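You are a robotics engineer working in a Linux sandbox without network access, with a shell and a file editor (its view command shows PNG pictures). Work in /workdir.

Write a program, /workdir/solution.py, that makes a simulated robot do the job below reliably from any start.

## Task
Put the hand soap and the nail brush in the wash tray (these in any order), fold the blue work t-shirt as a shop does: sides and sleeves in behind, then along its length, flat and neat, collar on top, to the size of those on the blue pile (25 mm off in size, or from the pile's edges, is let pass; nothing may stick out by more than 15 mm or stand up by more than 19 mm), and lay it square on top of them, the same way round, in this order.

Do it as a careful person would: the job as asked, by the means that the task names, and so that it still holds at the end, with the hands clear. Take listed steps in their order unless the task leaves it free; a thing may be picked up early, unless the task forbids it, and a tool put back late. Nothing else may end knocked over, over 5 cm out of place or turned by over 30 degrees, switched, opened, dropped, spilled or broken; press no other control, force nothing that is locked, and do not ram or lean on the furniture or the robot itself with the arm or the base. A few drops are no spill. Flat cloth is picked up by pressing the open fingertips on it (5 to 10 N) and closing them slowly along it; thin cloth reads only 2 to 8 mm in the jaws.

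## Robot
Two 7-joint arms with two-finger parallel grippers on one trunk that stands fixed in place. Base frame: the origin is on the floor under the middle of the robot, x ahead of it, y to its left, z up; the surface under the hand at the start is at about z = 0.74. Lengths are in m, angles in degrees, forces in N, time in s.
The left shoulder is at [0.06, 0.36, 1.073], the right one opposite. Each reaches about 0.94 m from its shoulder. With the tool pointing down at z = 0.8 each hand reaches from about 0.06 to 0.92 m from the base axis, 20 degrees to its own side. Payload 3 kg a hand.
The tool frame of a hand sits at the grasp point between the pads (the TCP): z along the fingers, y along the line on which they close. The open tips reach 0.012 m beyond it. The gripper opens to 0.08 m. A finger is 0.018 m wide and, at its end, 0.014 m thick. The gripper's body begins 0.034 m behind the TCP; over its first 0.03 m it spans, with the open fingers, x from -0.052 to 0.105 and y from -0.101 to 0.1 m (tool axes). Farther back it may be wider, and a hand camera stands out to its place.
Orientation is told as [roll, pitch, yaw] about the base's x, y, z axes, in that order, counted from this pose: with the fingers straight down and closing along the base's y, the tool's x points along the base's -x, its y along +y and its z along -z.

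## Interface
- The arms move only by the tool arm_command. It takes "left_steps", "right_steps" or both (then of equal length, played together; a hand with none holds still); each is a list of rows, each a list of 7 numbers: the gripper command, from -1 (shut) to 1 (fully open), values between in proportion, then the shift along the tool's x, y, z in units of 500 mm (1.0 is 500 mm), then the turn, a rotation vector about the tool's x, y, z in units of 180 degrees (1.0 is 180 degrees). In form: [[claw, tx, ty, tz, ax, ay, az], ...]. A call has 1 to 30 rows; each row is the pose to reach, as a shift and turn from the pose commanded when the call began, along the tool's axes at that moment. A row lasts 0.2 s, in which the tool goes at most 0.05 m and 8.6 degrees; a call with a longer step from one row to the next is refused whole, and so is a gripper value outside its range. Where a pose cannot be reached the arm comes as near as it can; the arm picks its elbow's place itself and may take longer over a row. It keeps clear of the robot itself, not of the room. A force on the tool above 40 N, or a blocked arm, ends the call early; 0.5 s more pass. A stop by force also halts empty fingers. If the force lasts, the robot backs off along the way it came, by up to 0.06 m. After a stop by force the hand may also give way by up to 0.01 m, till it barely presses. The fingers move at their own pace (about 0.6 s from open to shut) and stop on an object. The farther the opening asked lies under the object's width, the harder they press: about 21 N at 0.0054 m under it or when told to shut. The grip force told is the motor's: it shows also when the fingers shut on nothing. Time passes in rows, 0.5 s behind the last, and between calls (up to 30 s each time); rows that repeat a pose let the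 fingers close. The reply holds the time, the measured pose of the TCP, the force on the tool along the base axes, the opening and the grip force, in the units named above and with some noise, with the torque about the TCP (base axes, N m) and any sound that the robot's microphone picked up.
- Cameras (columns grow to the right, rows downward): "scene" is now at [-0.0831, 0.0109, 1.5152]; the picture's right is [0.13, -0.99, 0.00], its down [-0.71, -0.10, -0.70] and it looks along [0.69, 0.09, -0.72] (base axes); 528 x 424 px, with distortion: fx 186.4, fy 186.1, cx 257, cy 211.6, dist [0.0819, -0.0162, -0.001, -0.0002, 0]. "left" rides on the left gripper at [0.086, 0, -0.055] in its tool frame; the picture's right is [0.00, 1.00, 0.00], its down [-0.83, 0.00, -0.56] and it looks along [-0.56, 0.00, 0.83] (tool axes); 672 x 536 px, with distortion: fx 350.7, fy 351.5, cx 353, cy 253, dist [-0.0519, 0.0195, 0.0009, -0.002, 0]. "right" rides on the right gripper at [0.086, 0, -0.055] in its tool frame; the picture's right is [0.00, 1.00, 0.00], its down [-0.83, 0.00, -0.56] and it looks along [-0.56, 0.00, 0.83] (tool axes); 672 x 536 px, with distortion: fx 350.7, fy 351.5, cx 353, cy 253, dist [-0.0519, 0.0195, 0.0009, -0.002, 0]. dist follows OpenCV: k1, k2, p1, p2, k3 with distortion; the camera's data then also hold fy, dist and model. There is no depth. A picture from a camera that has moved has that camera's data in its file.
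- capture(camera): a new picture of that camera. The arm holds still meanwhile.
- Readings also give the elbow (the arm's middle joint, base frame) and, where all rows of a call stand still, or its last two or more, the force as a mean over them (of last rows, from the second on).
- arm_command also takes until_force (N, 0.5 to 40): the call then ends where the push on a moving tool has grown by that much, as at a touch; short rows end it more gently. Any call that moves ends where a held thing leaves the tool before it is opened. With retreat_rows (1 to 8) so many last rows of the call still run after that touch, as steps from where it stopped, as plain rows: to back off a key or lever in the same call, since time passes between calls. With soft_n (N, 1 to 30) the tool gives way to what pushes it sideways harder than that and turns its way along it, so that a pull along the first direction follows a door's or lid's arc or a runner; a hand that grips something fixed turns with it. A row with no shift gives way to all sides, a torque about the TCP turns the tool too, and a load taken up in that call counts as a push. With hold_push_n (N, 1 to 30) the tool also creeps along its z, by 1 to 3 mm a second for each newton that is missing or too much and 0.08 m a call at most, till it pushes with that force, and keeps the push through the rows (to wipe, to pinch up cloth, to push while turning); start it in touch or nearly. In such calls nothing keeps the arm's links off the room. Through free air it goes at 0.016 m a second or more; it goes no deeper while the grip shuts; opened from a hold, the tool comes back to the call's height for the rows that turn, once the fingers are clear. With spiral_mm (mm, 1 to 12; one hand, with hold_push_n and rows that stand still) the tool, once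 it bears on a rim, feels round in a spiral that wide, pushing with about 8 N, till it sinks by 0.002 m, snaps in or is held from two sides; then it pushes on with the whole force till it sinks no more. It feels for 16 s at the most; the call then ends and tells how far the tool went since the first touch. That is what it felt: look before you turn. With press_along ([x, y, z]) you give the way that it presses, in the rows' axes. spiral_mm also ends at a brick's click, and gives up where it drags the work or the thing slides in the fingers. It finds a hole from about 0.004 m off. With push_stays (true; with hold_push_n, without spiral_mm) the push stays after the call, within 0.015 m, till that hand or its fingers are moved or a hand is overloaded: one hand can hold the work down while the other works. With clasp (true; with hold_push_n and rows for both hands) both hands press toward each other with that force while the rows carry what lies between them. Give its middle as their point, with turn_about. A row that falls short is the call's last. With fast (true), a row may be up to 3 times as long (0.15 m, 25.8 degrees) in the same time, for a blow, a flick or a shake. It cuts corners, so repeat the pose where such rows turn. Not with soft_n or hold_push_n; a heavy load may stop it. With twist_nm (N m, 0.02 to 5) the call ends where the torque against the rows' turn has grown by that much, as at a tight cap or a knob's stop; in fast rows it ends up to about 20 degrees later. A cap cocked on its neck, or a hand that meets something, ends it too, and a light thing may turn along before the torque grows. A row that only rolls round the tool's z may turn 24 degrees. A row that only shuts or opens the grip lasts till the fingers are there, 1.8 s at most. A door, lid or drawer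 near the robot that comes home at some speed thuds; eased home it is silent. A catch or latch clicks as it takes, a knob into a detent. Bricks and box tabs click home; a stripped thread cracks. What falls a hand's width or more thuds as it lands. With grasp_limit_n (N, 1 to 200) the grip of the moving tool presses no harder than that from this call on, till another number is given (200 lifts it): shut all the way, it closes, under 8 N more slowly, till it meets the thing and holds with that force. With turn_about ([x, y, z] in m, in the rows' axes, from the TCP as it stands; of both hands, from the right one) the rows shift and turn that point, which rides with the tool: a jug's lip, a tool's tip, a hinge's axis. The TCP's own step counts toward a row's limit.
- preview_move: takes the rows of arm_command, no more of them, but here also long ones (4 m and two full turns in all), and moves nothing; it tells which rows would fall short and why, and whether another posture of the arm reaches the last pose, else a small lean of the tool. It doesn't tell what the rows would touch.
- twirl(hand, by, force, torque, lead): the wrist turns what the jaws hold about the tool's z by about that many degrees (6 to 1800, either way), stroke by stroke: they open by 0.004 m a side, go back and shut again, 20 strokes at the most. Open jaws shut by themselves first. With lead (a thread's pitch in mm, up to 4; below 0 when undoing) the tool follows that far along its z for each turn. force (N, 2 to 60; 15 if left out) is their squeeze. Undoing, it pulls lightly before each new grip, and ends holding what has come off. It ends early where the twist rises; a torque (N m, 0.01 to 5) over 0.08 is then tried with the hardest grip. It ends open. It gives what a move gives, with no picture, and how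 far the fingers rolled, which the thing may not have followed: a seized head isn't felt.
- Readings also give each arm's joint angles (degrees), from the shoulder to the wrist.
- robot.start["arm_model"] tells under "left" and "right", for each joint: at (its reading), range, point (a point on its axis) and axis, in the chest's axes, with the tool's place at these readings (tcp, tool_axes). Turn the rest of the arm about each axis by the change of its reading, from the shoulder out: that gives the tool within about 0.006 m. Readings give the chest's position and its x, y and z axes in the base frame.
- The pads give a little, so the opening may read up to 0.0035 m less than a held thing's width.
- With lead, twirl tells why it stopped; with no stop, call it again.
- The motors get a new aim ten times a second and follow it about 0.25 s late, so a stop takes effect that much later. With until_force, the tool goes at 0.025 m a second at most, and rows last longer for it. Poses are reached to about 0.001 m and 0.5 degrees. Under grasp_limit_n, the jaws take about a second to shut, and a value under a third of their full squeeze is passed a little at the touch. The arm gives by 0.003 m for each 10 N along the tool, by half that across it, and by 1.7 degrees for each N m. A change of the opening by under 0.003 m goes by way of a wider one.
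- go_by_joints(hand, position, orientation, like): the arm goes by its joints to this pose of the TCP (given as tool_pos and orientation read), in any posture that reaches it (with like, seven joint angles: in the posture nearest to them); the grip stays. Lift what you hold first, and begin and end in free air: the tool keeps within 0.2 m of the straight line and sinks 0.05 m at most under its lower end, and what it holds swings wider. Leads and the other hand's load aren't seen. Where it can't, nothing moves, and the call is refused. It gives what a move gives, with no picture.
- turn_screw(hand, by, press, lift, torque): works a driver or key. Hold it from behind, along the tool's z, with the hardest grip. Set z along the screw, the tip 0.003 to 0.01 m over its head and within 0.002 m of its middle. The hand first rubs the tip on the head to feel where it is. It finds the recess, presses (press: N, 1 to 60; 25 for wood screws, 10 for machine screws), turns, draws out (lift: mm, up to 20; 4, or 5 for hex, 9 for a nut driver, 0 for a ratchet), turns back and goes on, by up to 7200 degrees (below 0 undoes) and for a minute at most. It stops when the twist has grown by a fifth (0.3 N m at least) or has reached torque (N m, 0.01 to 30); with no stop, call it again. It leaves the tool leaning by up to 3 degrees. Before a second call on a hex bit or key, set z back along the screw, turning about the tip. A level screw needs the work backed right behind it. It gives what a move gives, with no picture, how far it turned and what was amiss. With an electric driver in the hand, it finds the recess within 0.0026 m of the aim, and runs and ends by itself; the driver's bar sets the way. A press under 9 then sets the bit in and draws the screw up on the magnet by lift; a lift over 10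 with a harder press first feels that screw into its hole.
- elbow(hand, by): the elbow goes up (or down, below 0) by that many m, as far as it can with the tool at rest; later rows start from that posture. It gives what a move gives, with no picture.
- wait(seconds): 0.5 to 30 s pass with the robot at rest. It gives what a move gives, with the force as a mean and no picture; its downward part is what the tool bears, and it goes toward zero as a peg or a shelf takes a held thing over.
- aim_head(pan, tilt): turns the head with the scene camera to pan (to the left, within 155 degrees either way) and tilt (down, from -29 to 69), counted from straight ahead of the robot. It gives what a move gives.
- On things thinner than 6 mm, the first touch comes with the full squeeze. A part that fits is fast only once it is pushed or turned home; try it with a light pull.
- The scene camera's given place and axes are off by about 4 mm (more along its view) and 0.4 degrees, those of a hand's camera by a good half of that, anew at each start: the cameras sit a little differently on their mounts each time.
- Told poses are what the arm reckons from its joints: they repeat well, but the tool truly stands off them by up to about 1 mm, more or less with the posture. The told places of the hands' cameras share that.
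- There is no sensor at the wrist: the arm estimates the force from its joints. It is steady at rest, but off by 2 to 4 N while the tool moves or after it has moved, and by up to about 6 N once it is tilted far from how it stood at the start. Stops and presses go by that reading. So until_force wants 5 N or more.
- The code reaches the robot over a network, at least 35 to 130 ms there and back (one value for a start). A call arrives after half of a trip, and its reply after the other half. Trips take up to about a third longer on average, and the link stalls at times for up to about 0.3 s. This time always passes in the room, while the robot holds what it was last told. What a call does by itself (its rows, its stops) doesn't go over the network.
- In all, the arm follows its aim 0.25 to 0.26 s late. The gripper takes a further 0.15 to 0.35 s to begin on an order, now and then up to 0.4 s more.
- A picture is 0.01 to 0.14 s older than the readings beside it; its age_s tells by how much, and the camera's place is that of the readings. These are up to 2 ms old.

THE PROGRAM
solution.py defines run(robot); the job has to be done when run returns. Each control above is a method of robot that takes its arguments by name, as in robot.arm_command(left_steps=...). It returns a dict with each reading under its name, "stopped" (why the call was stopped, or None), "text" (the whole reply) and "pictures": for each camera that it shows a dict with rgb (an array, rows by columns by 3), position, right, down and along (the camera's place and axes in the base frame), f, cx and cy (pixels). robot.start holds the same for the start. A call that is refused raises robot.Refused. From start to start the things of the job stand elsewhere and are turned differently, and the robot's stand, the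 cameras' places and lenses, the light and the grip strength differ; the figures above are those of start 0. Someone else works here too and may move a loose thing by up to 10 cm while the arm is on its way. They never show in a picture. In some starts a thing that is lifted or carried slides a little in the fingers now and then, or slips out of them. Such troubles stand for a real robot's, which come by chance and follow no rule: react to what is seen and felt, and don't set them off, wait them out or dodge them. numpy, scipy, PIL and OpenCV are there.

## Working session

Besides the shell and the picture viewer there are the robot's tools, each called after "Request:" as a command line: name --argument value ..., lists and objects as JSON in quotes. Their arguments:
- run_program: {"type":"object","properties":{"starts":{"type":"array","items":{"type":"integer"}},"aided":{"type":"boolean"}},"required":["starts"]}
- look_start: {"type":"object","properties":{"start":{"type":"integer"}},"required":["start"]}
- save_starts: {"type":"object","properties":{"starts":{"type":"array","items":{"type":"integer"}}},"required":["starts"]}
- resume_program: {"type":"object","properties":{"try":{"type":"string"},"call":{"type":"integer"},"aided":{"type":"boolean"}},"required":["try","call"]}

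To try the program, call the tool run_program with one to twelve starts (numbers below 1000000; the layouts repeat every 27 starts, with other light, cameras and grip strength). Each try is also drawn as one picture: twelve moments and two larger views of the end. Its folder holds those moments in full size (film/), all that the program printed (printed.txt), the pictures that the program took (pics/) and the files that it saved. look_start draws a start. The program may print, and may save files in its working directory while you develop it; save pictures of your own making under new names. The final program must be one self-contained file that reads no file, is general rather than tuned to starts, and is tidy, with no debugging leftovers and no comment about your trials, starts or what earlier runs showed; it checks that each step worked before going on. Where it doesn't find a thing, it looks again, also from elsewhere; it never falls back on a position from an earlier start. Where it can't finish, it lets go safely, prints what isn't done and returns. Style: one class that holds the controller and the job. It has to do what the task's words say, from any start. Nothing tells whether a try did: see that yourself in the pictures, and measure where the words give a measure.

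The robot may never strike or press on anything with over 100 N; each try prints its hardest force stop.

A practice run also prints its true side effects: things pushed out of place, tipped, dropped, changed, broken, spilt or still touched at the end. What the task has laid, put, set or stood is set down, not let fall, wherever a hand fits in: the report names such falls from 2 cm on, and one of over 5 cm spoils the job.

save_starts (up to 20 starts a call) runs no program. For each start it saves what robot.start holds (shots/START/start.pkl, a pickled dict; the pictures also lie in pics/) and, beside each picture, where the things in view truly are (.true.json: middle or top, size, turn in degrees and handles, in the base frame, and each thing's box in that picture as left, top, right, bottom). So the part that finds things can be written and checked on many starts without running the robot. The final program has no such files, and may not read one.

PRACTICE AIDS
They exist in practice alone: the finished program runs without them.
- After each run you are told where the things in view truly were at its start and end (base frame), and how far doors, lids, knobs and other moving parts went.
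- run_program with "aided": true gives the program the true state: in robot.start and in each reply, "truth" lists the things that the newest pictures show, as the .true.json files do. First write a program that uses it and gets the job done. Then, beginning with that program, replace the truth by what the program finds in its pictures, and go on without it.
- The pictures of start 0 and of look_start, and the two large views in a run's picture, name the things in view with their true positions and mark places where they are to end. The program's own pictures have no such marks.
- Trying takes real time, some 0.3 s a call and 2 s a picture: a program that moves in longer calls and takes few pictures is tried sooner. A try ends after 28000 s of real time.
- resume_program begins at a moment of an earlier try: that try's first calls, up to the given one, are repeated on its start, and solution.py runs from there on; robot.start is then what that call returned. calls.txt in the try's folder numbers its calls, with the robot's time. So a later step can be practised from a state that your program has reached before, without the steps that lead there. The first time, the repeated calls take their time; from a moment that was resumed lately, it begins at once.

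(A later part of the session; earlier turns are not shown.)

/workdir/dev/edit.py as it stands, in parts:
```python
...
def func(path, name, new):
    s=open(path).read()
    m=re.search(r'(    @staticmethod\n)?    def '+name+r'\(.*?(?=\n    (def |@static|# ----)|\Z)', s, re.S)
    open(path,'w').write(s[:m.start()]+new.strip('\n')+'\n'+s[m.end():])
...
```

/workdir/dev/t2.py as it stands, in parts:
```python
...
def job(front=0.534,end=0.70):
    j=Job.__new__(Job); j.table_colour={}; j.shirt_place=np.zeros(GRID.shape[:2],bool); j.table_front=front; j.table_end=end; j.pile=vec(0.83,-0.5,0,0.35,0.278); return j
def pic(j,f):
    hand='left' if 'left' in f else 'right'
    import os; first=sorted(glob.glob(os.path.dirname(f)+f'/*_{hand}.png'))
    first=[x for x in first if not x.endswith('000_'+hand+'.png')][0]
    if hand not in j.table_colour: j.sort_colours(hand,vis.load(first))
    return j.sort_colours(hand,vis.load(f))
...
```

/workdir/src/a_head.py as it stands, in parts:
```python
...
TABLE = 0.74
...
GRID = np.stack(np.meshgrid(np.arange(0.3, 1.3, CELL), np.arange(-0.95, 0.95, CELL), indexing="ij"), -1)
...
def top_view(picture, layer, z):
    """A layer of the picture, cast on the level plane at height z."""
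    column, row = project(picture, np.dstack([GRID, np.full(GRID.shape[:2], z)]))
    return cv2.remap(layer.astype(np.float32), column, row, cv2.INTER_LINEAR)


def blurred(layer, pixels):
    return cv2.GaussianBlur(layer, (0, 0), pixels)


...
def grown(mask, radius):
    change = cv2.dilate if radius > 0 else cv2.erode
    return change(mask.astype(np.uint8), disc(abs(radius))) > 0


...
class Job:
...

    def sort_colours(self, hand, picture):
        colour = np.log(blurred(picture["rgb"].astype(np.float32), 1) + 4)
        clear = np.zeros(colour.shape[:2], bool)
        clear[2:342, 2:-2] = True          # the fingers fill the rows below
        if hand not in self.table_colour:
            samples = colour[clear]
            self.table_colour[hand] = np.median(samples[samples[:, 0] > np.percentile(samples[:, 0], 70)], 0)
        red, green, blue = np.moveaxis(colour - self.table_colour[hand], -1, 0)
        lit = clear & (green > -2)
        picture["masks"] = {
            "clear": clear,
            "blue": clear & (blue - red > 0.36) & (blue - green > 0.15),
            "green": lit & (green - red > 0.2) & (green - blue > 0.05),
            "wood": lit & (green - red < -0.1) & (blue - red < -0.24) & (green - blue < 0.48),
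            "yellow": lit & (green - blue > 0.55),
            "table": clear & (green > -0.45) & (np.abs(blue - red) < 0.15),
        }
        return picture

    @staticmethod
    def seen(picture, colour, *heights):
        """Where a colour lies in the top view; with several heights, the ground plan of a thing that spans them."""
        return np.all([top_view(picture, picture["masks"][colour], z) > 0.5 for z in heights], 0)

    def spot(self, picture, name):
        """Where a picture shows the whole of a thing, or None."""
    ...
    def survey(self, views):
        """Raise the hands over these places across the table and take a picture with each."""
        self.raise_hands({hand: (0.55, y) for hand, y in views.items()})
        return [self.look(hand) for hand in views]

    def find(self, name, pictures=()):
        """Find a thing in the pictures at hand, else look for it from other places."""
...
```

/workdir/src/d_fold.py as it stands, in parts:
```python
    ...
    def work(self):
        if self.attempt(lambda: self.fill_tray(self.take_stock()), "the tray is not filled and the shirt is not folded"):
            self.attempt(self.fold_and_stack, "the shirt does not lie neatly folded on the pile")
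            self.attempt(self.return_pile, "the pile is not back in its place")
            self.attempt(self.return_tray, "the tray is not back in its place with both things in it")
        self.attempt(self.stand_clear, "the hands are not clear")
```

View /workdir/tmp/a.png

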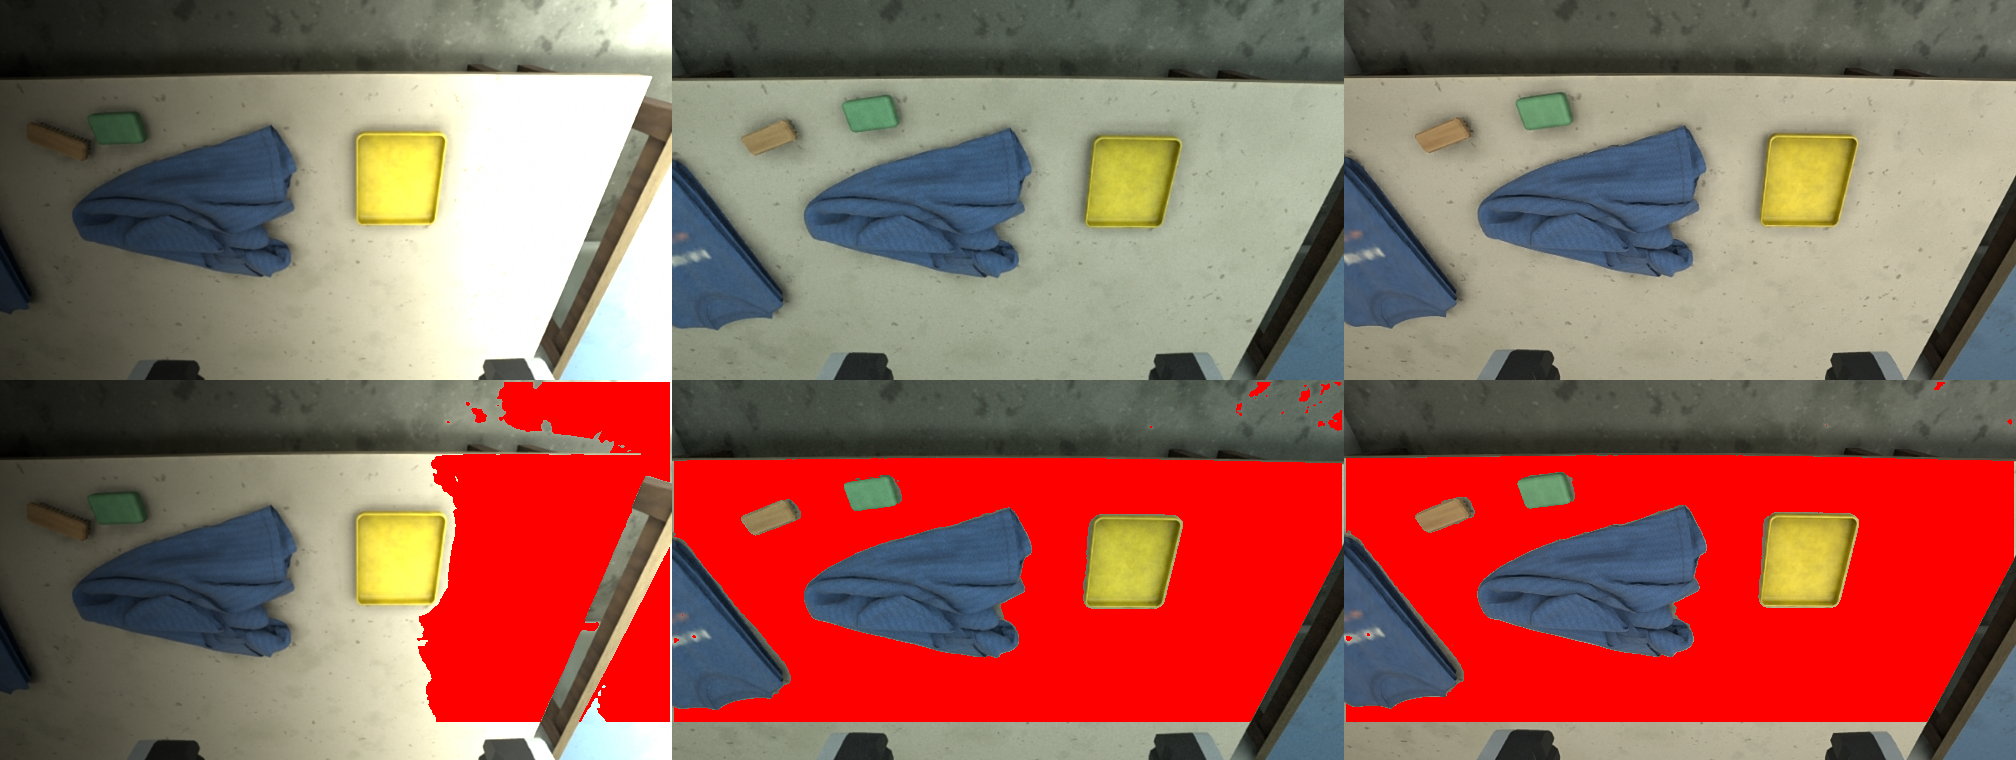

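Request:
save_starts --starts '[1000,1001,1002,1003,1004,1005,1006,1007,1008,1009,1010,1011,1012,1013,1014,1015,1016,1017,1018,1019]'

```text
shots/1000: start.pkl, pics/000_scene.true.json, pics/000_right.true.json, pics/000_left.true.json
shots/1001: start.pkl, pics/000_scene.true.json, pics/000_right.true.json, pics/000_left.true.json
shots/1002: start.pkl, pics/000_scene.true.json, pics/000_right.true.json, pics/000_left.true.json
shots/1003: start.pkl, pics/000_scene.true.json, pics/000_right.true.json, pics/000_left.true.json
shots/1004: start.pkl, pics/000_scene.true.json, pics/000_right.true.json, pics/000_left.true.json
shots/1005: start.pkl, pics/000_scene.true.json, pics/000_right.true.json, pics/000_left.true.json
shots/1006: start.pkl, pics/000_scene.true.json, pics/000_right.true.json, pics/000_left.true.json
shots/1007: start.pkl, pics/000_scene.true.json, pics/000_right.true.json, pics/000_left.true.json
shots/1008: start.pkl, pics/000_scene.true.json, pics/000_right.true.json, pics/000_left.true.json
shots/1009: start.pkl, pics/000_scene.true.json, pics/000_right.true.json, pics/000_left.true.json
shots/1010: start.pkl, pics/000_scene.true.json, pics/000_right.true.json, pics/000_left.true.json
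shots/1011: start.pkl, pics/000_scene.true.json, pics/000_right.true.json, pics/000_left.true.json
shots/1012: start.pkl, pics/000_scene.true.json, pics/000_right.true.json, pics/000_left.true.json
shots/1013: start.pkl, pics/000_scene.true.json, pics/000_right.true.json, pics/000_left.true.json
shots/1014: start.pkl, pics/000_scene.true.json, pics/000_right.true.json, pics/000_left.true.json
shots/1015: start.pkl, pics/000_scene.true.json, pics/000_right.true.json, pics/000_left.true.json
shots/1016: start.pkl, pics/000_scene.true.json, pics/000_right.true.json, pics/000_left.true.json
shots/1017: start.pkl, pics/000_scene.true.json, pics/000_right.true.json, pics/000_left.true.json
shots/1018: start.pkl, pics/000_scene.true.json, pics/000_right.true.json, pics/000_left.true.json
shots/1019: start.pkl, pics/000_scene.true.json, pics/000_right.true.json, pics/000_left.true.json
```

Request:
save_starts --starts '[1020,1021,1022,1023,1024,1025,1026,1027,1028,1029,1030,1031,1032,1033,1034,1035,1036,1037,1038,1039]'

```text
shots/1020: start.pkl, pics/000_scene.true.json, pics/000_right.true.json, pics/000_left.true.json
shots/1021: start.pkl, pics/000_scene.true.json, pics/000_right.true.json, pics/000_left.true.json
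shots/1022: start.pkl, pics/000_scene.true.json, pics/000_right.true.json, pics/000_left.true.json
shots/1023: start.pkl, pics/000_scene.true.json, pics/000_right.true.json, pics/000_left.true.json
shots/1024: start.pkl, pics/000_scene.true.json, pics/000_right.true.json, pics/000_left.true.json
shots/1025: start.pkl, pics/000_scene.true.json, pics/000_right.true.json, pics/000_left.true.json
shots/1026: start.pkl, pics/000_scene.true.json, pics/000_right.true.json, pics/000_left.true.json
shots/1027: start.pkl, pics/000_scene.true.json, pics/000_right.true.json, pics/000_left.true.json
shots/1028: start.pkl, pics/000_scene.true.json, pics/000_right.true.json, pics/000_left.true.json
shots/1029: start.pkl, pics/000_scene.true.json, pics/000_right.true.json, pics/000_left.true.json
shots/1030: start.pkl, pics/000_scene.true.json, pics/000_right.true.json, pics/000_left.true.json
shots/1031: start.pkl, pics/000_scene.true.json, pics/000_right.true.json, pics/000_left.true.json
shots/1032: start.pkl, pics/000_scene.true.json, pics/000_right.true.json, pics/000_left.true.json
shots/1033: start.pkl, pics/000_scene.true.json, pics/000_right.true.json, pics/000_left.true.json
shots/1034: start.pkl, pics/000_scene.true.json, pics/000_right.true.json, pics/000_left.true.json
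shots/1035: start.pkl, pics/000_scene.true.json, pics/000_right.true.json, pics/000_left.true.json
shots/1036: start.pkl, pics/000_scene.true.json, pics/000_right.true.json, pics/000_left.true.json
shots/1037: start.pkl, pics/000_scene.true.json, pics/000_right.true.json, pics/000_left.true.json
shots/1038: start.pkl, pics/000_scene.true.json, pics/000_right.true.json, pics/000_left.true.json
shots/1039: start.pkl, pics/000_scene.true.json, pics/000_right.true.json, pics/000_left.true.json
```

```bash
cd /workdir; ls shots | tr '\n' ' '; ls shots/1000 shots/1000/*
```

```text
0 1 10 1000 1001 1002 1003 1004 1005 1006 1007 1008 1009 1010 1011 1012 1013 1014 1015 1016 1017 1018 1019 1020 1021 1022 1023 1024 1025 1026 1027 1028 1029 1030 1031 1032 1033 1034 1035 1036 1037 1038 1039 11 12 13 14 15 16 17 18 19 2 20 21 22 23 24 25 26 27 28 3 4 5 6 7 8 9 shots/1000/start.pkl

shots/1000:
pics
start.pkl

shots/1000/pics:
000_left.json
000_left.png
000_left.true.json
000_right.json
000_right.png
000_right.true.json
000_scene.json
000_scene.png
000_scene.true.json
```

```bash
cd /workdir; cat > tmp/x.py <<'EOF'
import cv2,numpy as np
ims=[]
for s in range(1000,1040):
    im=cv2.imread(f'shots/{s}/pics/000_scene.png')[60:330]; im=cv2.resize(im,(396,202),interpolation=cv2.INTER_AREA); cv2.putText(im,str(s),(4,14),0,0.5,(0,0,255),1,cv2.LINE_AA); ims.append(im)
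cv2.imwrite('tmp/a.png',np.vstack([np.hstack(ims[i:i+5]) for i in range(0,40,5)]))
EOF
python tmp/x.py
```

```text
(no output)
```

View /workdir/tmp/a.png

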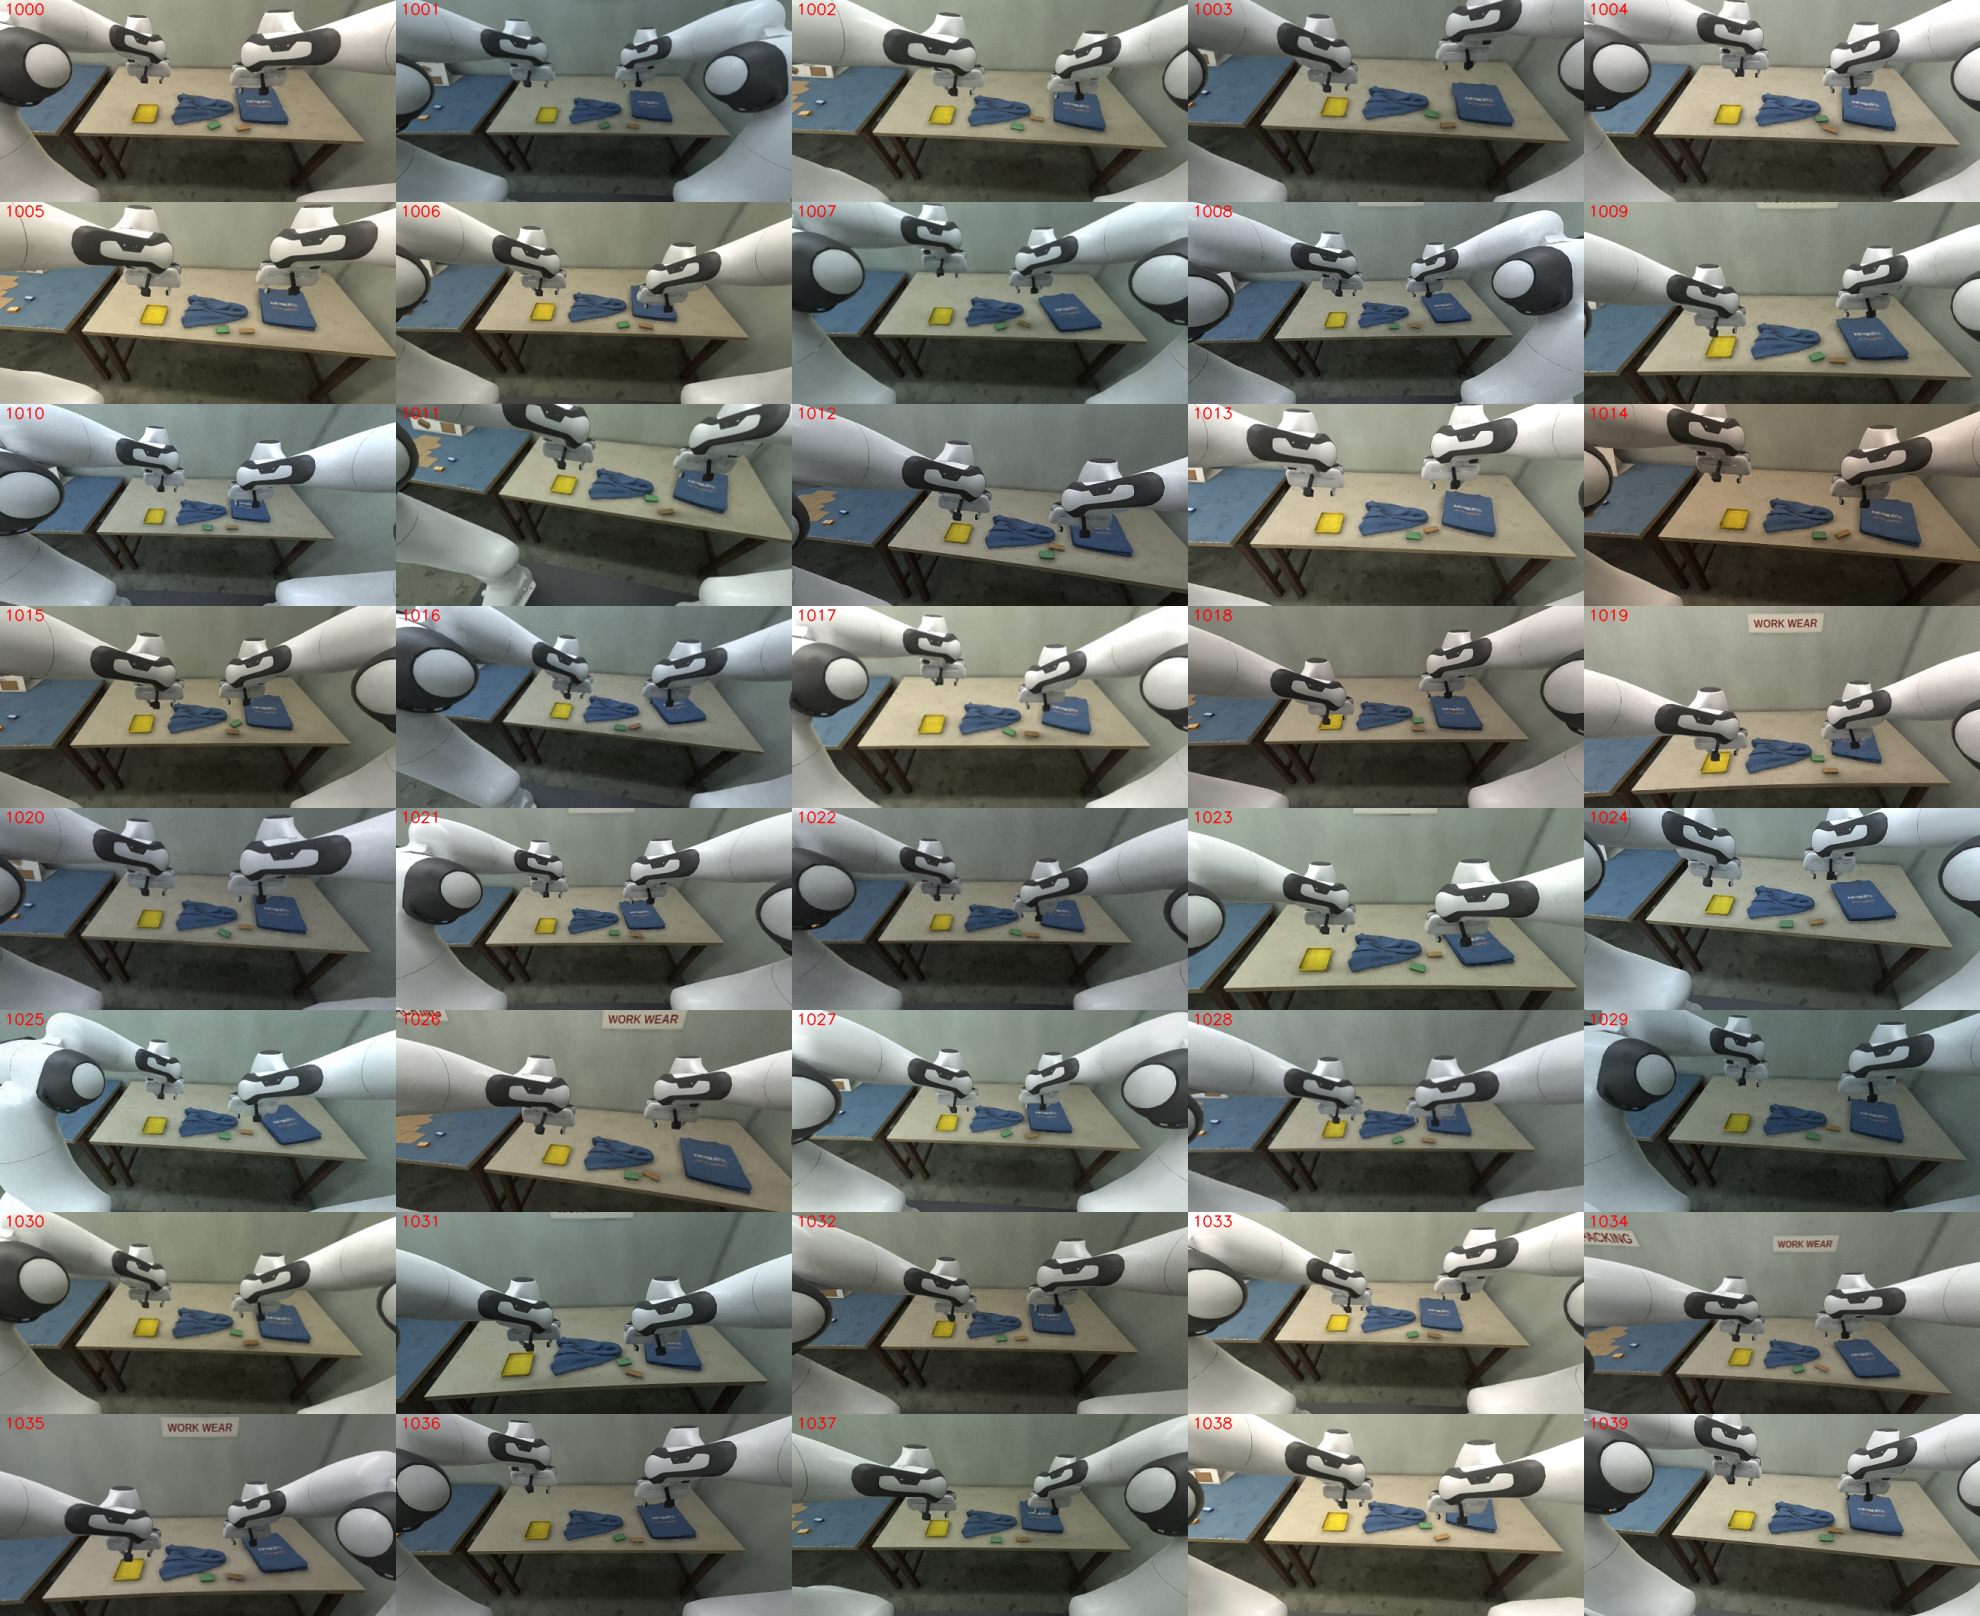

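```bash
cd /workdir; cat > tmp/x.py <<'EOF'
import cv2,numpy as np,glob
ims=[]
for f in sorted(glob.glob('runs/039_start108/pics/*.png'))[:25]:
    im=cv2.imread(f); im=cv2.resize(im,(380,300),interpolation=cv2.INTER_AREA); cv2.putText(im,f[-14:],(4,14),0,0.5,(0,0,255),1,cv2.LINE_AA); ims.append(im)
while len(ims)%5: ims.append(ims[0]*0)
cv2.imwrite('tmp/a.png',np.vstack([np.hstack(ims[i:i+5]) for i in range(0,len(ims),5)]))
EOF
python tmp/x.py; cat runs/039_start108/pics/002_left.json
```

```text
{"position": [0.4649, 0.2511, 1.3051], "right": [0.001, 1.0, 0.0009], "down": [0.827, -0.0013, 0.5622], "along": [0.5622, 0.0001, -0.827], "f": 350.7, "cx": 353.0, "cy": 253.0, "fy": 351.5, "dist": [-0.0519, 0.0195, 0.0009, -0.002, 0], "model": "radial", "age_s": 0.028}
```

View /workdir/tmp/a.png

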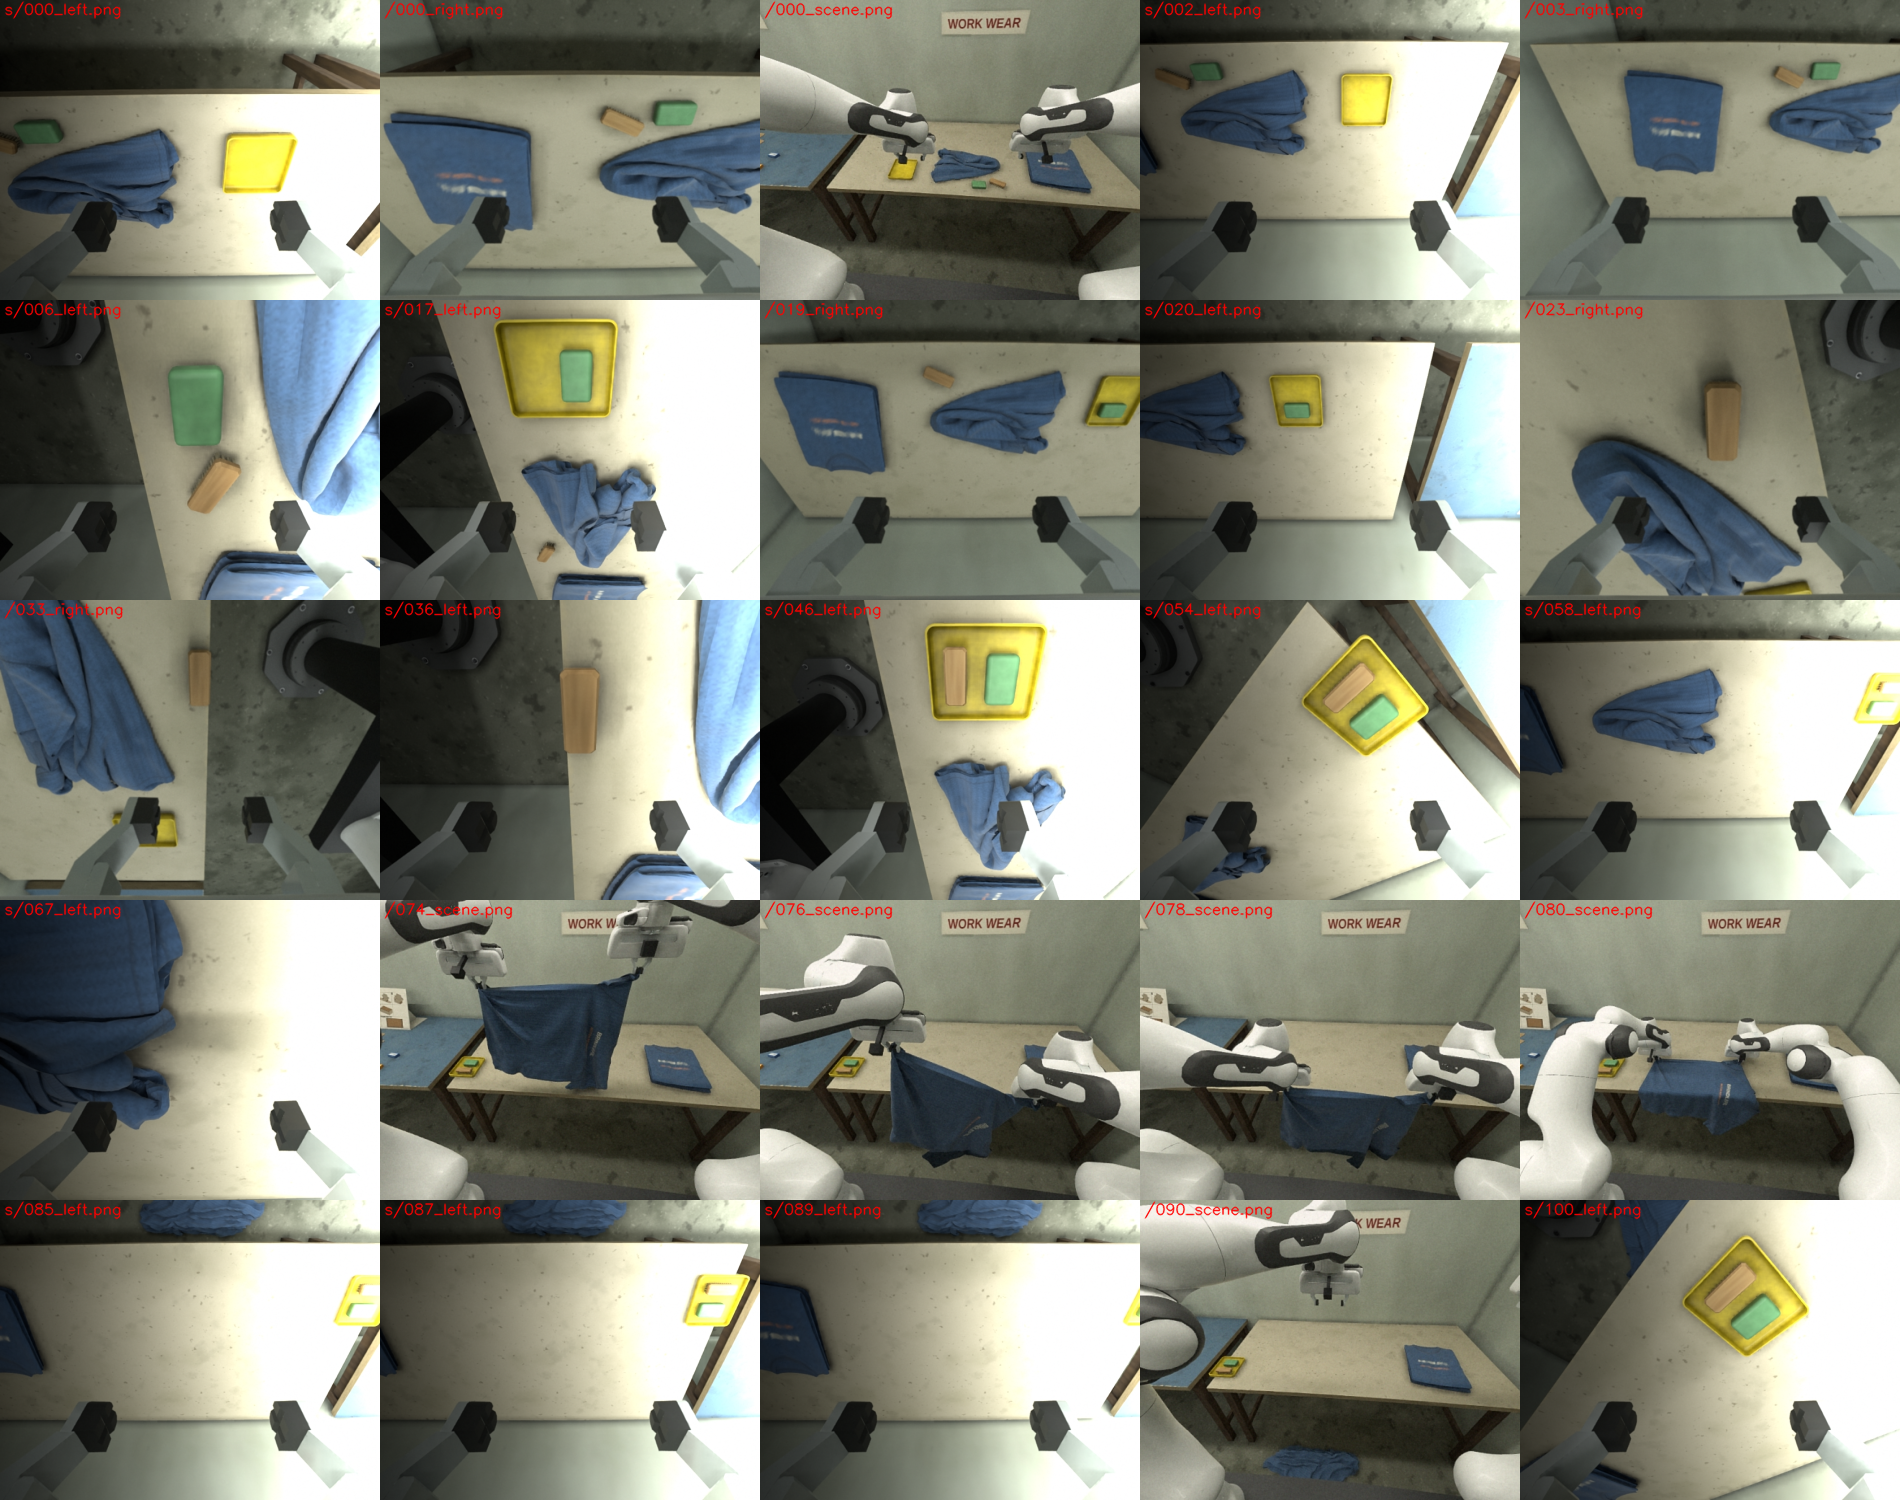

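```bash
cd /workdir; cat > tmp/x.py <<'EOF'
import cv2,numpy as np
ims=[]
for s in range(1000,1040):
  for h in ('left','right'):
    im=cv2.imread(f'shots/{s}/pics/000_{h}.png')[:400]; im=cv2.resize(im,(240,143),interpolation=cv2.INTER_AREA); cv2.putText(im,str(s)+h[0],(4,14),0,0.5,(0,0,255),1,cv2.LINE_AA); ims.append(im)
cv2.imwrite('tmp/a.png',np.vstack([np.hstack(ims[i:i+8]) for i in range(0,80,8)]))
EOF
python tmp/x.py
```

```text
(no output)
```

View /workdir/tmp/a.png

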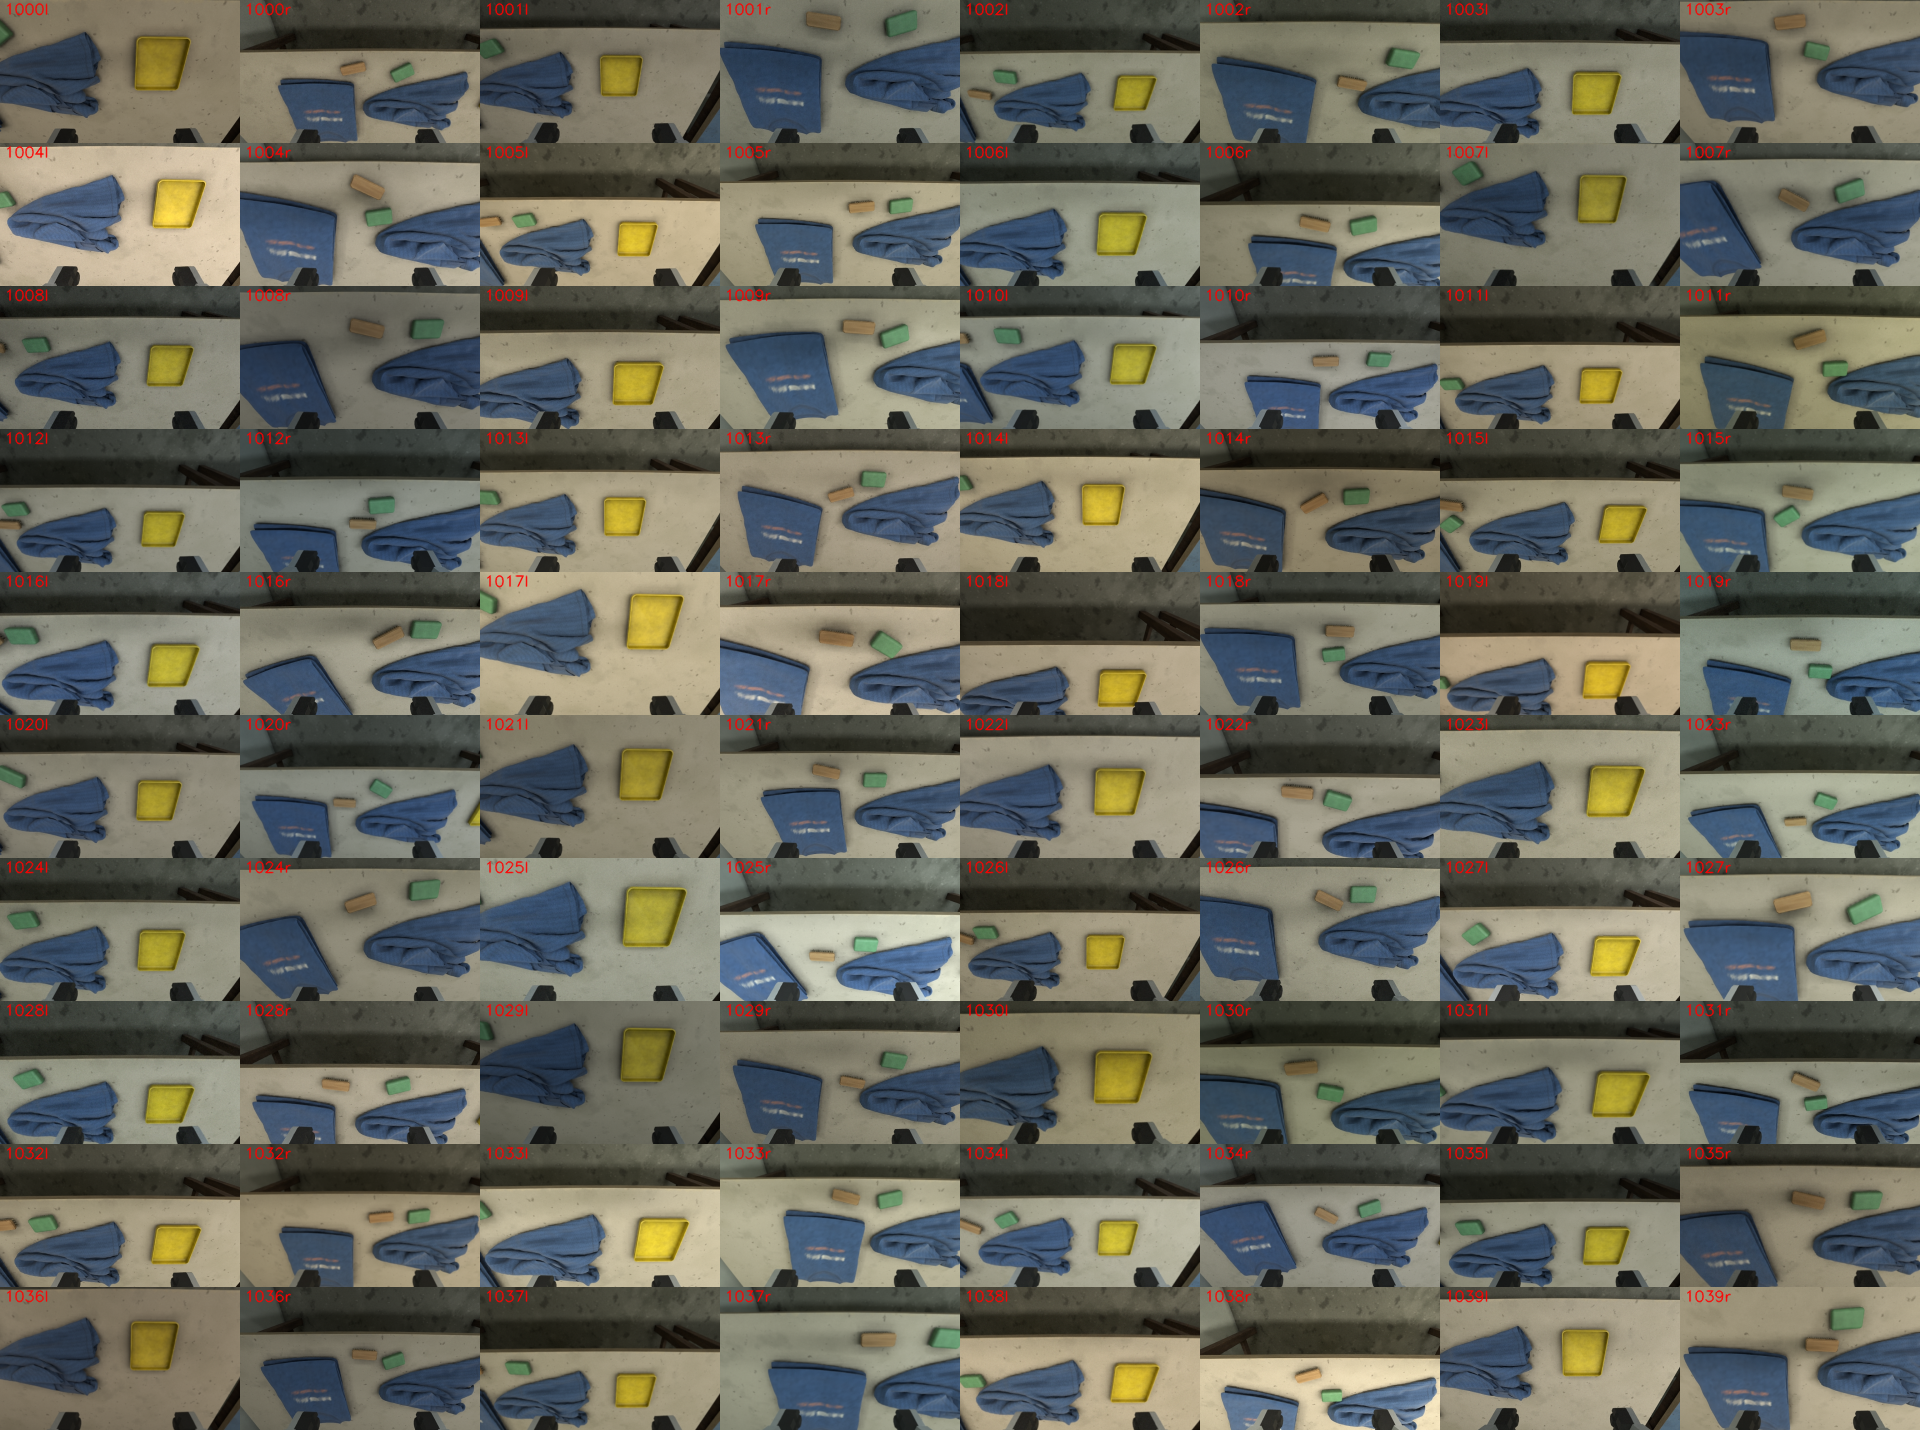

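```bash
cd /workdir; cp -r src tmp/src_v5; cat > tmp/e.py <<'EOF'
import sys; sys.path.insert(0,'dev'); from edit import *
func(A,'sort_colours','''    def sort_colours(self, hand, picture):
        rgb = blurred(picture["rgb"].astype(np.float32), 1)
        colour, unclipped = np.log(rgb + 4), rgb[..., 0] < 245
        clear = np.zeros(unclipped.shape, bool)
        clear[2:342, 2:-2] = True          # the fingers fill the rows below
        if hand not in self.table_colour:
            bright = clear & (rgb[..., 0] >= np.percentile(rgb[clear, 0], 65))
            fit = clear & (rgb[..., 0] > 190) & (rgb.max(2) < 250)
            self.table_colour[hand] = np.median(colour[fit if (bright & ~unclipped).sum() > bright.sum() / 2 and fit.any() else bright], 0)
        red, green, blue = np.moveaxis(colour - self.table_colour[hand], -1, 0)
        lit = clear & (green > -2)
        picture["masks"] = {
            "clear": clear,
            "blue": clear & unclipped & (blue - red > 0.36) & (blue - green > 0.15),
            "green": lit & (green - red > 0.2) & (green - blue > 0.05),
            "wood": lit & (green - red < -0.1) & (blue - red < -0.24) & (green - blue < 0.48),
            "yellow": lit & (green - blue > 0.55),
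        }
        return picture
''')
func(A,'take_stock','''    def table_edge(self, pictures, axis, side, low, high):
        """Where along an axis the bright table ends, on one side (+1 or -1); it is sought between two corners."""
        places = []
        for picture in pictures:
            light = top_view(picture, np.log(picture["rgb"][..., 0] + 4.0), TABLE)
            drop = -side * np.gradient(blurred(light, 1.5), axis=axis)
            drop *= grown(self.seen(picture, "clear", TABLE), -0.01) & ((GRID > low) & (GRID < high)).all(-1)
            steps = np.take_along_axis(GRID[..., axis], drop.argmax(axis, keepdims=True), axis).ravel()
            places.extend(steps[drop.max(axis) > 0.03])
        if len(places) < 30:
            raise RuntimeError("the table's edge is not to be seen")
        return np.median(places)

    def take_stock(self):
        pictures = self.survey({"left": 0.25, "right": -0.4})
        self.table_front = self.table_edge(pictures, 0, -1, (0.4, -0.3), (0.68, 0.6))
        self.table_end = self.table_edge(pictures[:1], 1, 1, (self.table_front + 0.02, 0.5), (self.table_front + 0.3, 0.95))
        self.tray = self.tray_home = self.find("wash tray", pictures)
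        self.pile = self.pile_home = self.find("pile", pictures[::-1])
        return pictures
''')
EOF
python tmp/e.py; cat > dev/tf.py <<'EOF'
import sys,glob,os; sys.path.insert(0,'/workdir/dev')
from t2 import *
for d in sys.argv[1:]:
    fs=[f for f in sorted(glob.glob(d+'/pics/*_left.png')) if not os.path.basename(f).startswith('000_')]
    fr=[f for f in sorted(glob.glob(d+'/pics/*_right.png')) if not os.path.basename(f).startswith('000_')]
    if not fs: continue
    j=job(); ps=[pic(j,f) for f in (fs[0],fr[0])]
    j.survey=lambda v: ps
    j.take_stock()
    print(d[5:],round(j.table_front,3),round(j.table_end,3),np.exp(j.table_colour['left']).round(),[any(j.spot(p,n) is not None for p in ps) for n in ('hand soap','nail brush')])
EOF
python dev/tf.py runs/039_* runs/038_* runs/037_*
```

```text
039_start104 0.534 0.692 [181. 167. 135.] [True, True]
039_start105 0.536 0.702 [181. 183. 162.] [True, True]
039_start106 0.534 0.798 [176. 182. 160.] [True, True]
039_start107 0.53 0.702 [168. 163. 145.] [True, True]
039_start108 0.532 0.7 [220. 214. 181.] [True, True]
039_start111 0.532 0.692 [183. 163. 134.] [True, True]
039_start114 0.532 0.696 [146. 140. 115.] [True, True]
039_start117 0.526 0.698 [145. 142. 125.] [True, True]
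039_start120 0.532 0.698 [158. 157. 135.] [True, True]
039_start123 0.534 0.702 [150. 149. 124.] [True, True]
039_start126 0.532 0.698 [151. 145. 123.] [True, True]
039_start127 0.528 0.692 [135. 129. 104.] [True, True]
038_start0 0.536 0.704 [187. 174. 147.] [True, True]
038_start1 0.532 0.698 [141. 138. 113.] [True, True]
038_start10 0.53 0.702 [153. 155. 132.] [True, True]
038_start11 0.534 0.702 [177. 176. 163.] [True, True]
038_start2 0.528 0.706 [149. 146. 124.] [True, True]
038_start3 0.534 0.7 [169. 165. 140.] [True, True]
038_start4 0.53 0.7 [155. 144. 116.] [True, True]
038_start5 0.532 0.706 [156. 153. 131.] [True, True]
038_start6 0.532 0.696 [138. 127. 104.] [True, True]
038_start7 0.536 0.69 [141. 139. 123.] [True, True]
038_start8 0.53 0.708 [137. 123.  99.] [True, True]
038_start9 0.53 0.698 [140. 134. 114.] [True, True]
037_start12 0.534 0.704 [154. 142. 118.] [True, True]
037_start13 0.534 0.692 [168. 173. 160.] [True, True]
037_start14 0.534 0.7 [127. 126. 111.] [True, True]
037_start15 0.53 0.698 [152. 142. 120.] [True, True]
037_start16 0.534 0.7 [179. 176. 152.] [True, True]
037_start17 0.534 0.698 [176. 171. 151.] [True, True]
037_start18 0.53 0.698 [146. 144. 123.] [True, True]
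037_start19 0.528 0.708 [236. 225. 191.] [True, True]
037_start20 0.534 0.698 [169. 170. 149.] [True, True]
037_start21 0.532 0.7 [152. 154. 134.] [True, True]
037_start22 0.534 0.698 [151. 153. 130.] [True, True]
037_start25 0.534 0.808 [196. 189. 164.] [True, True]
```

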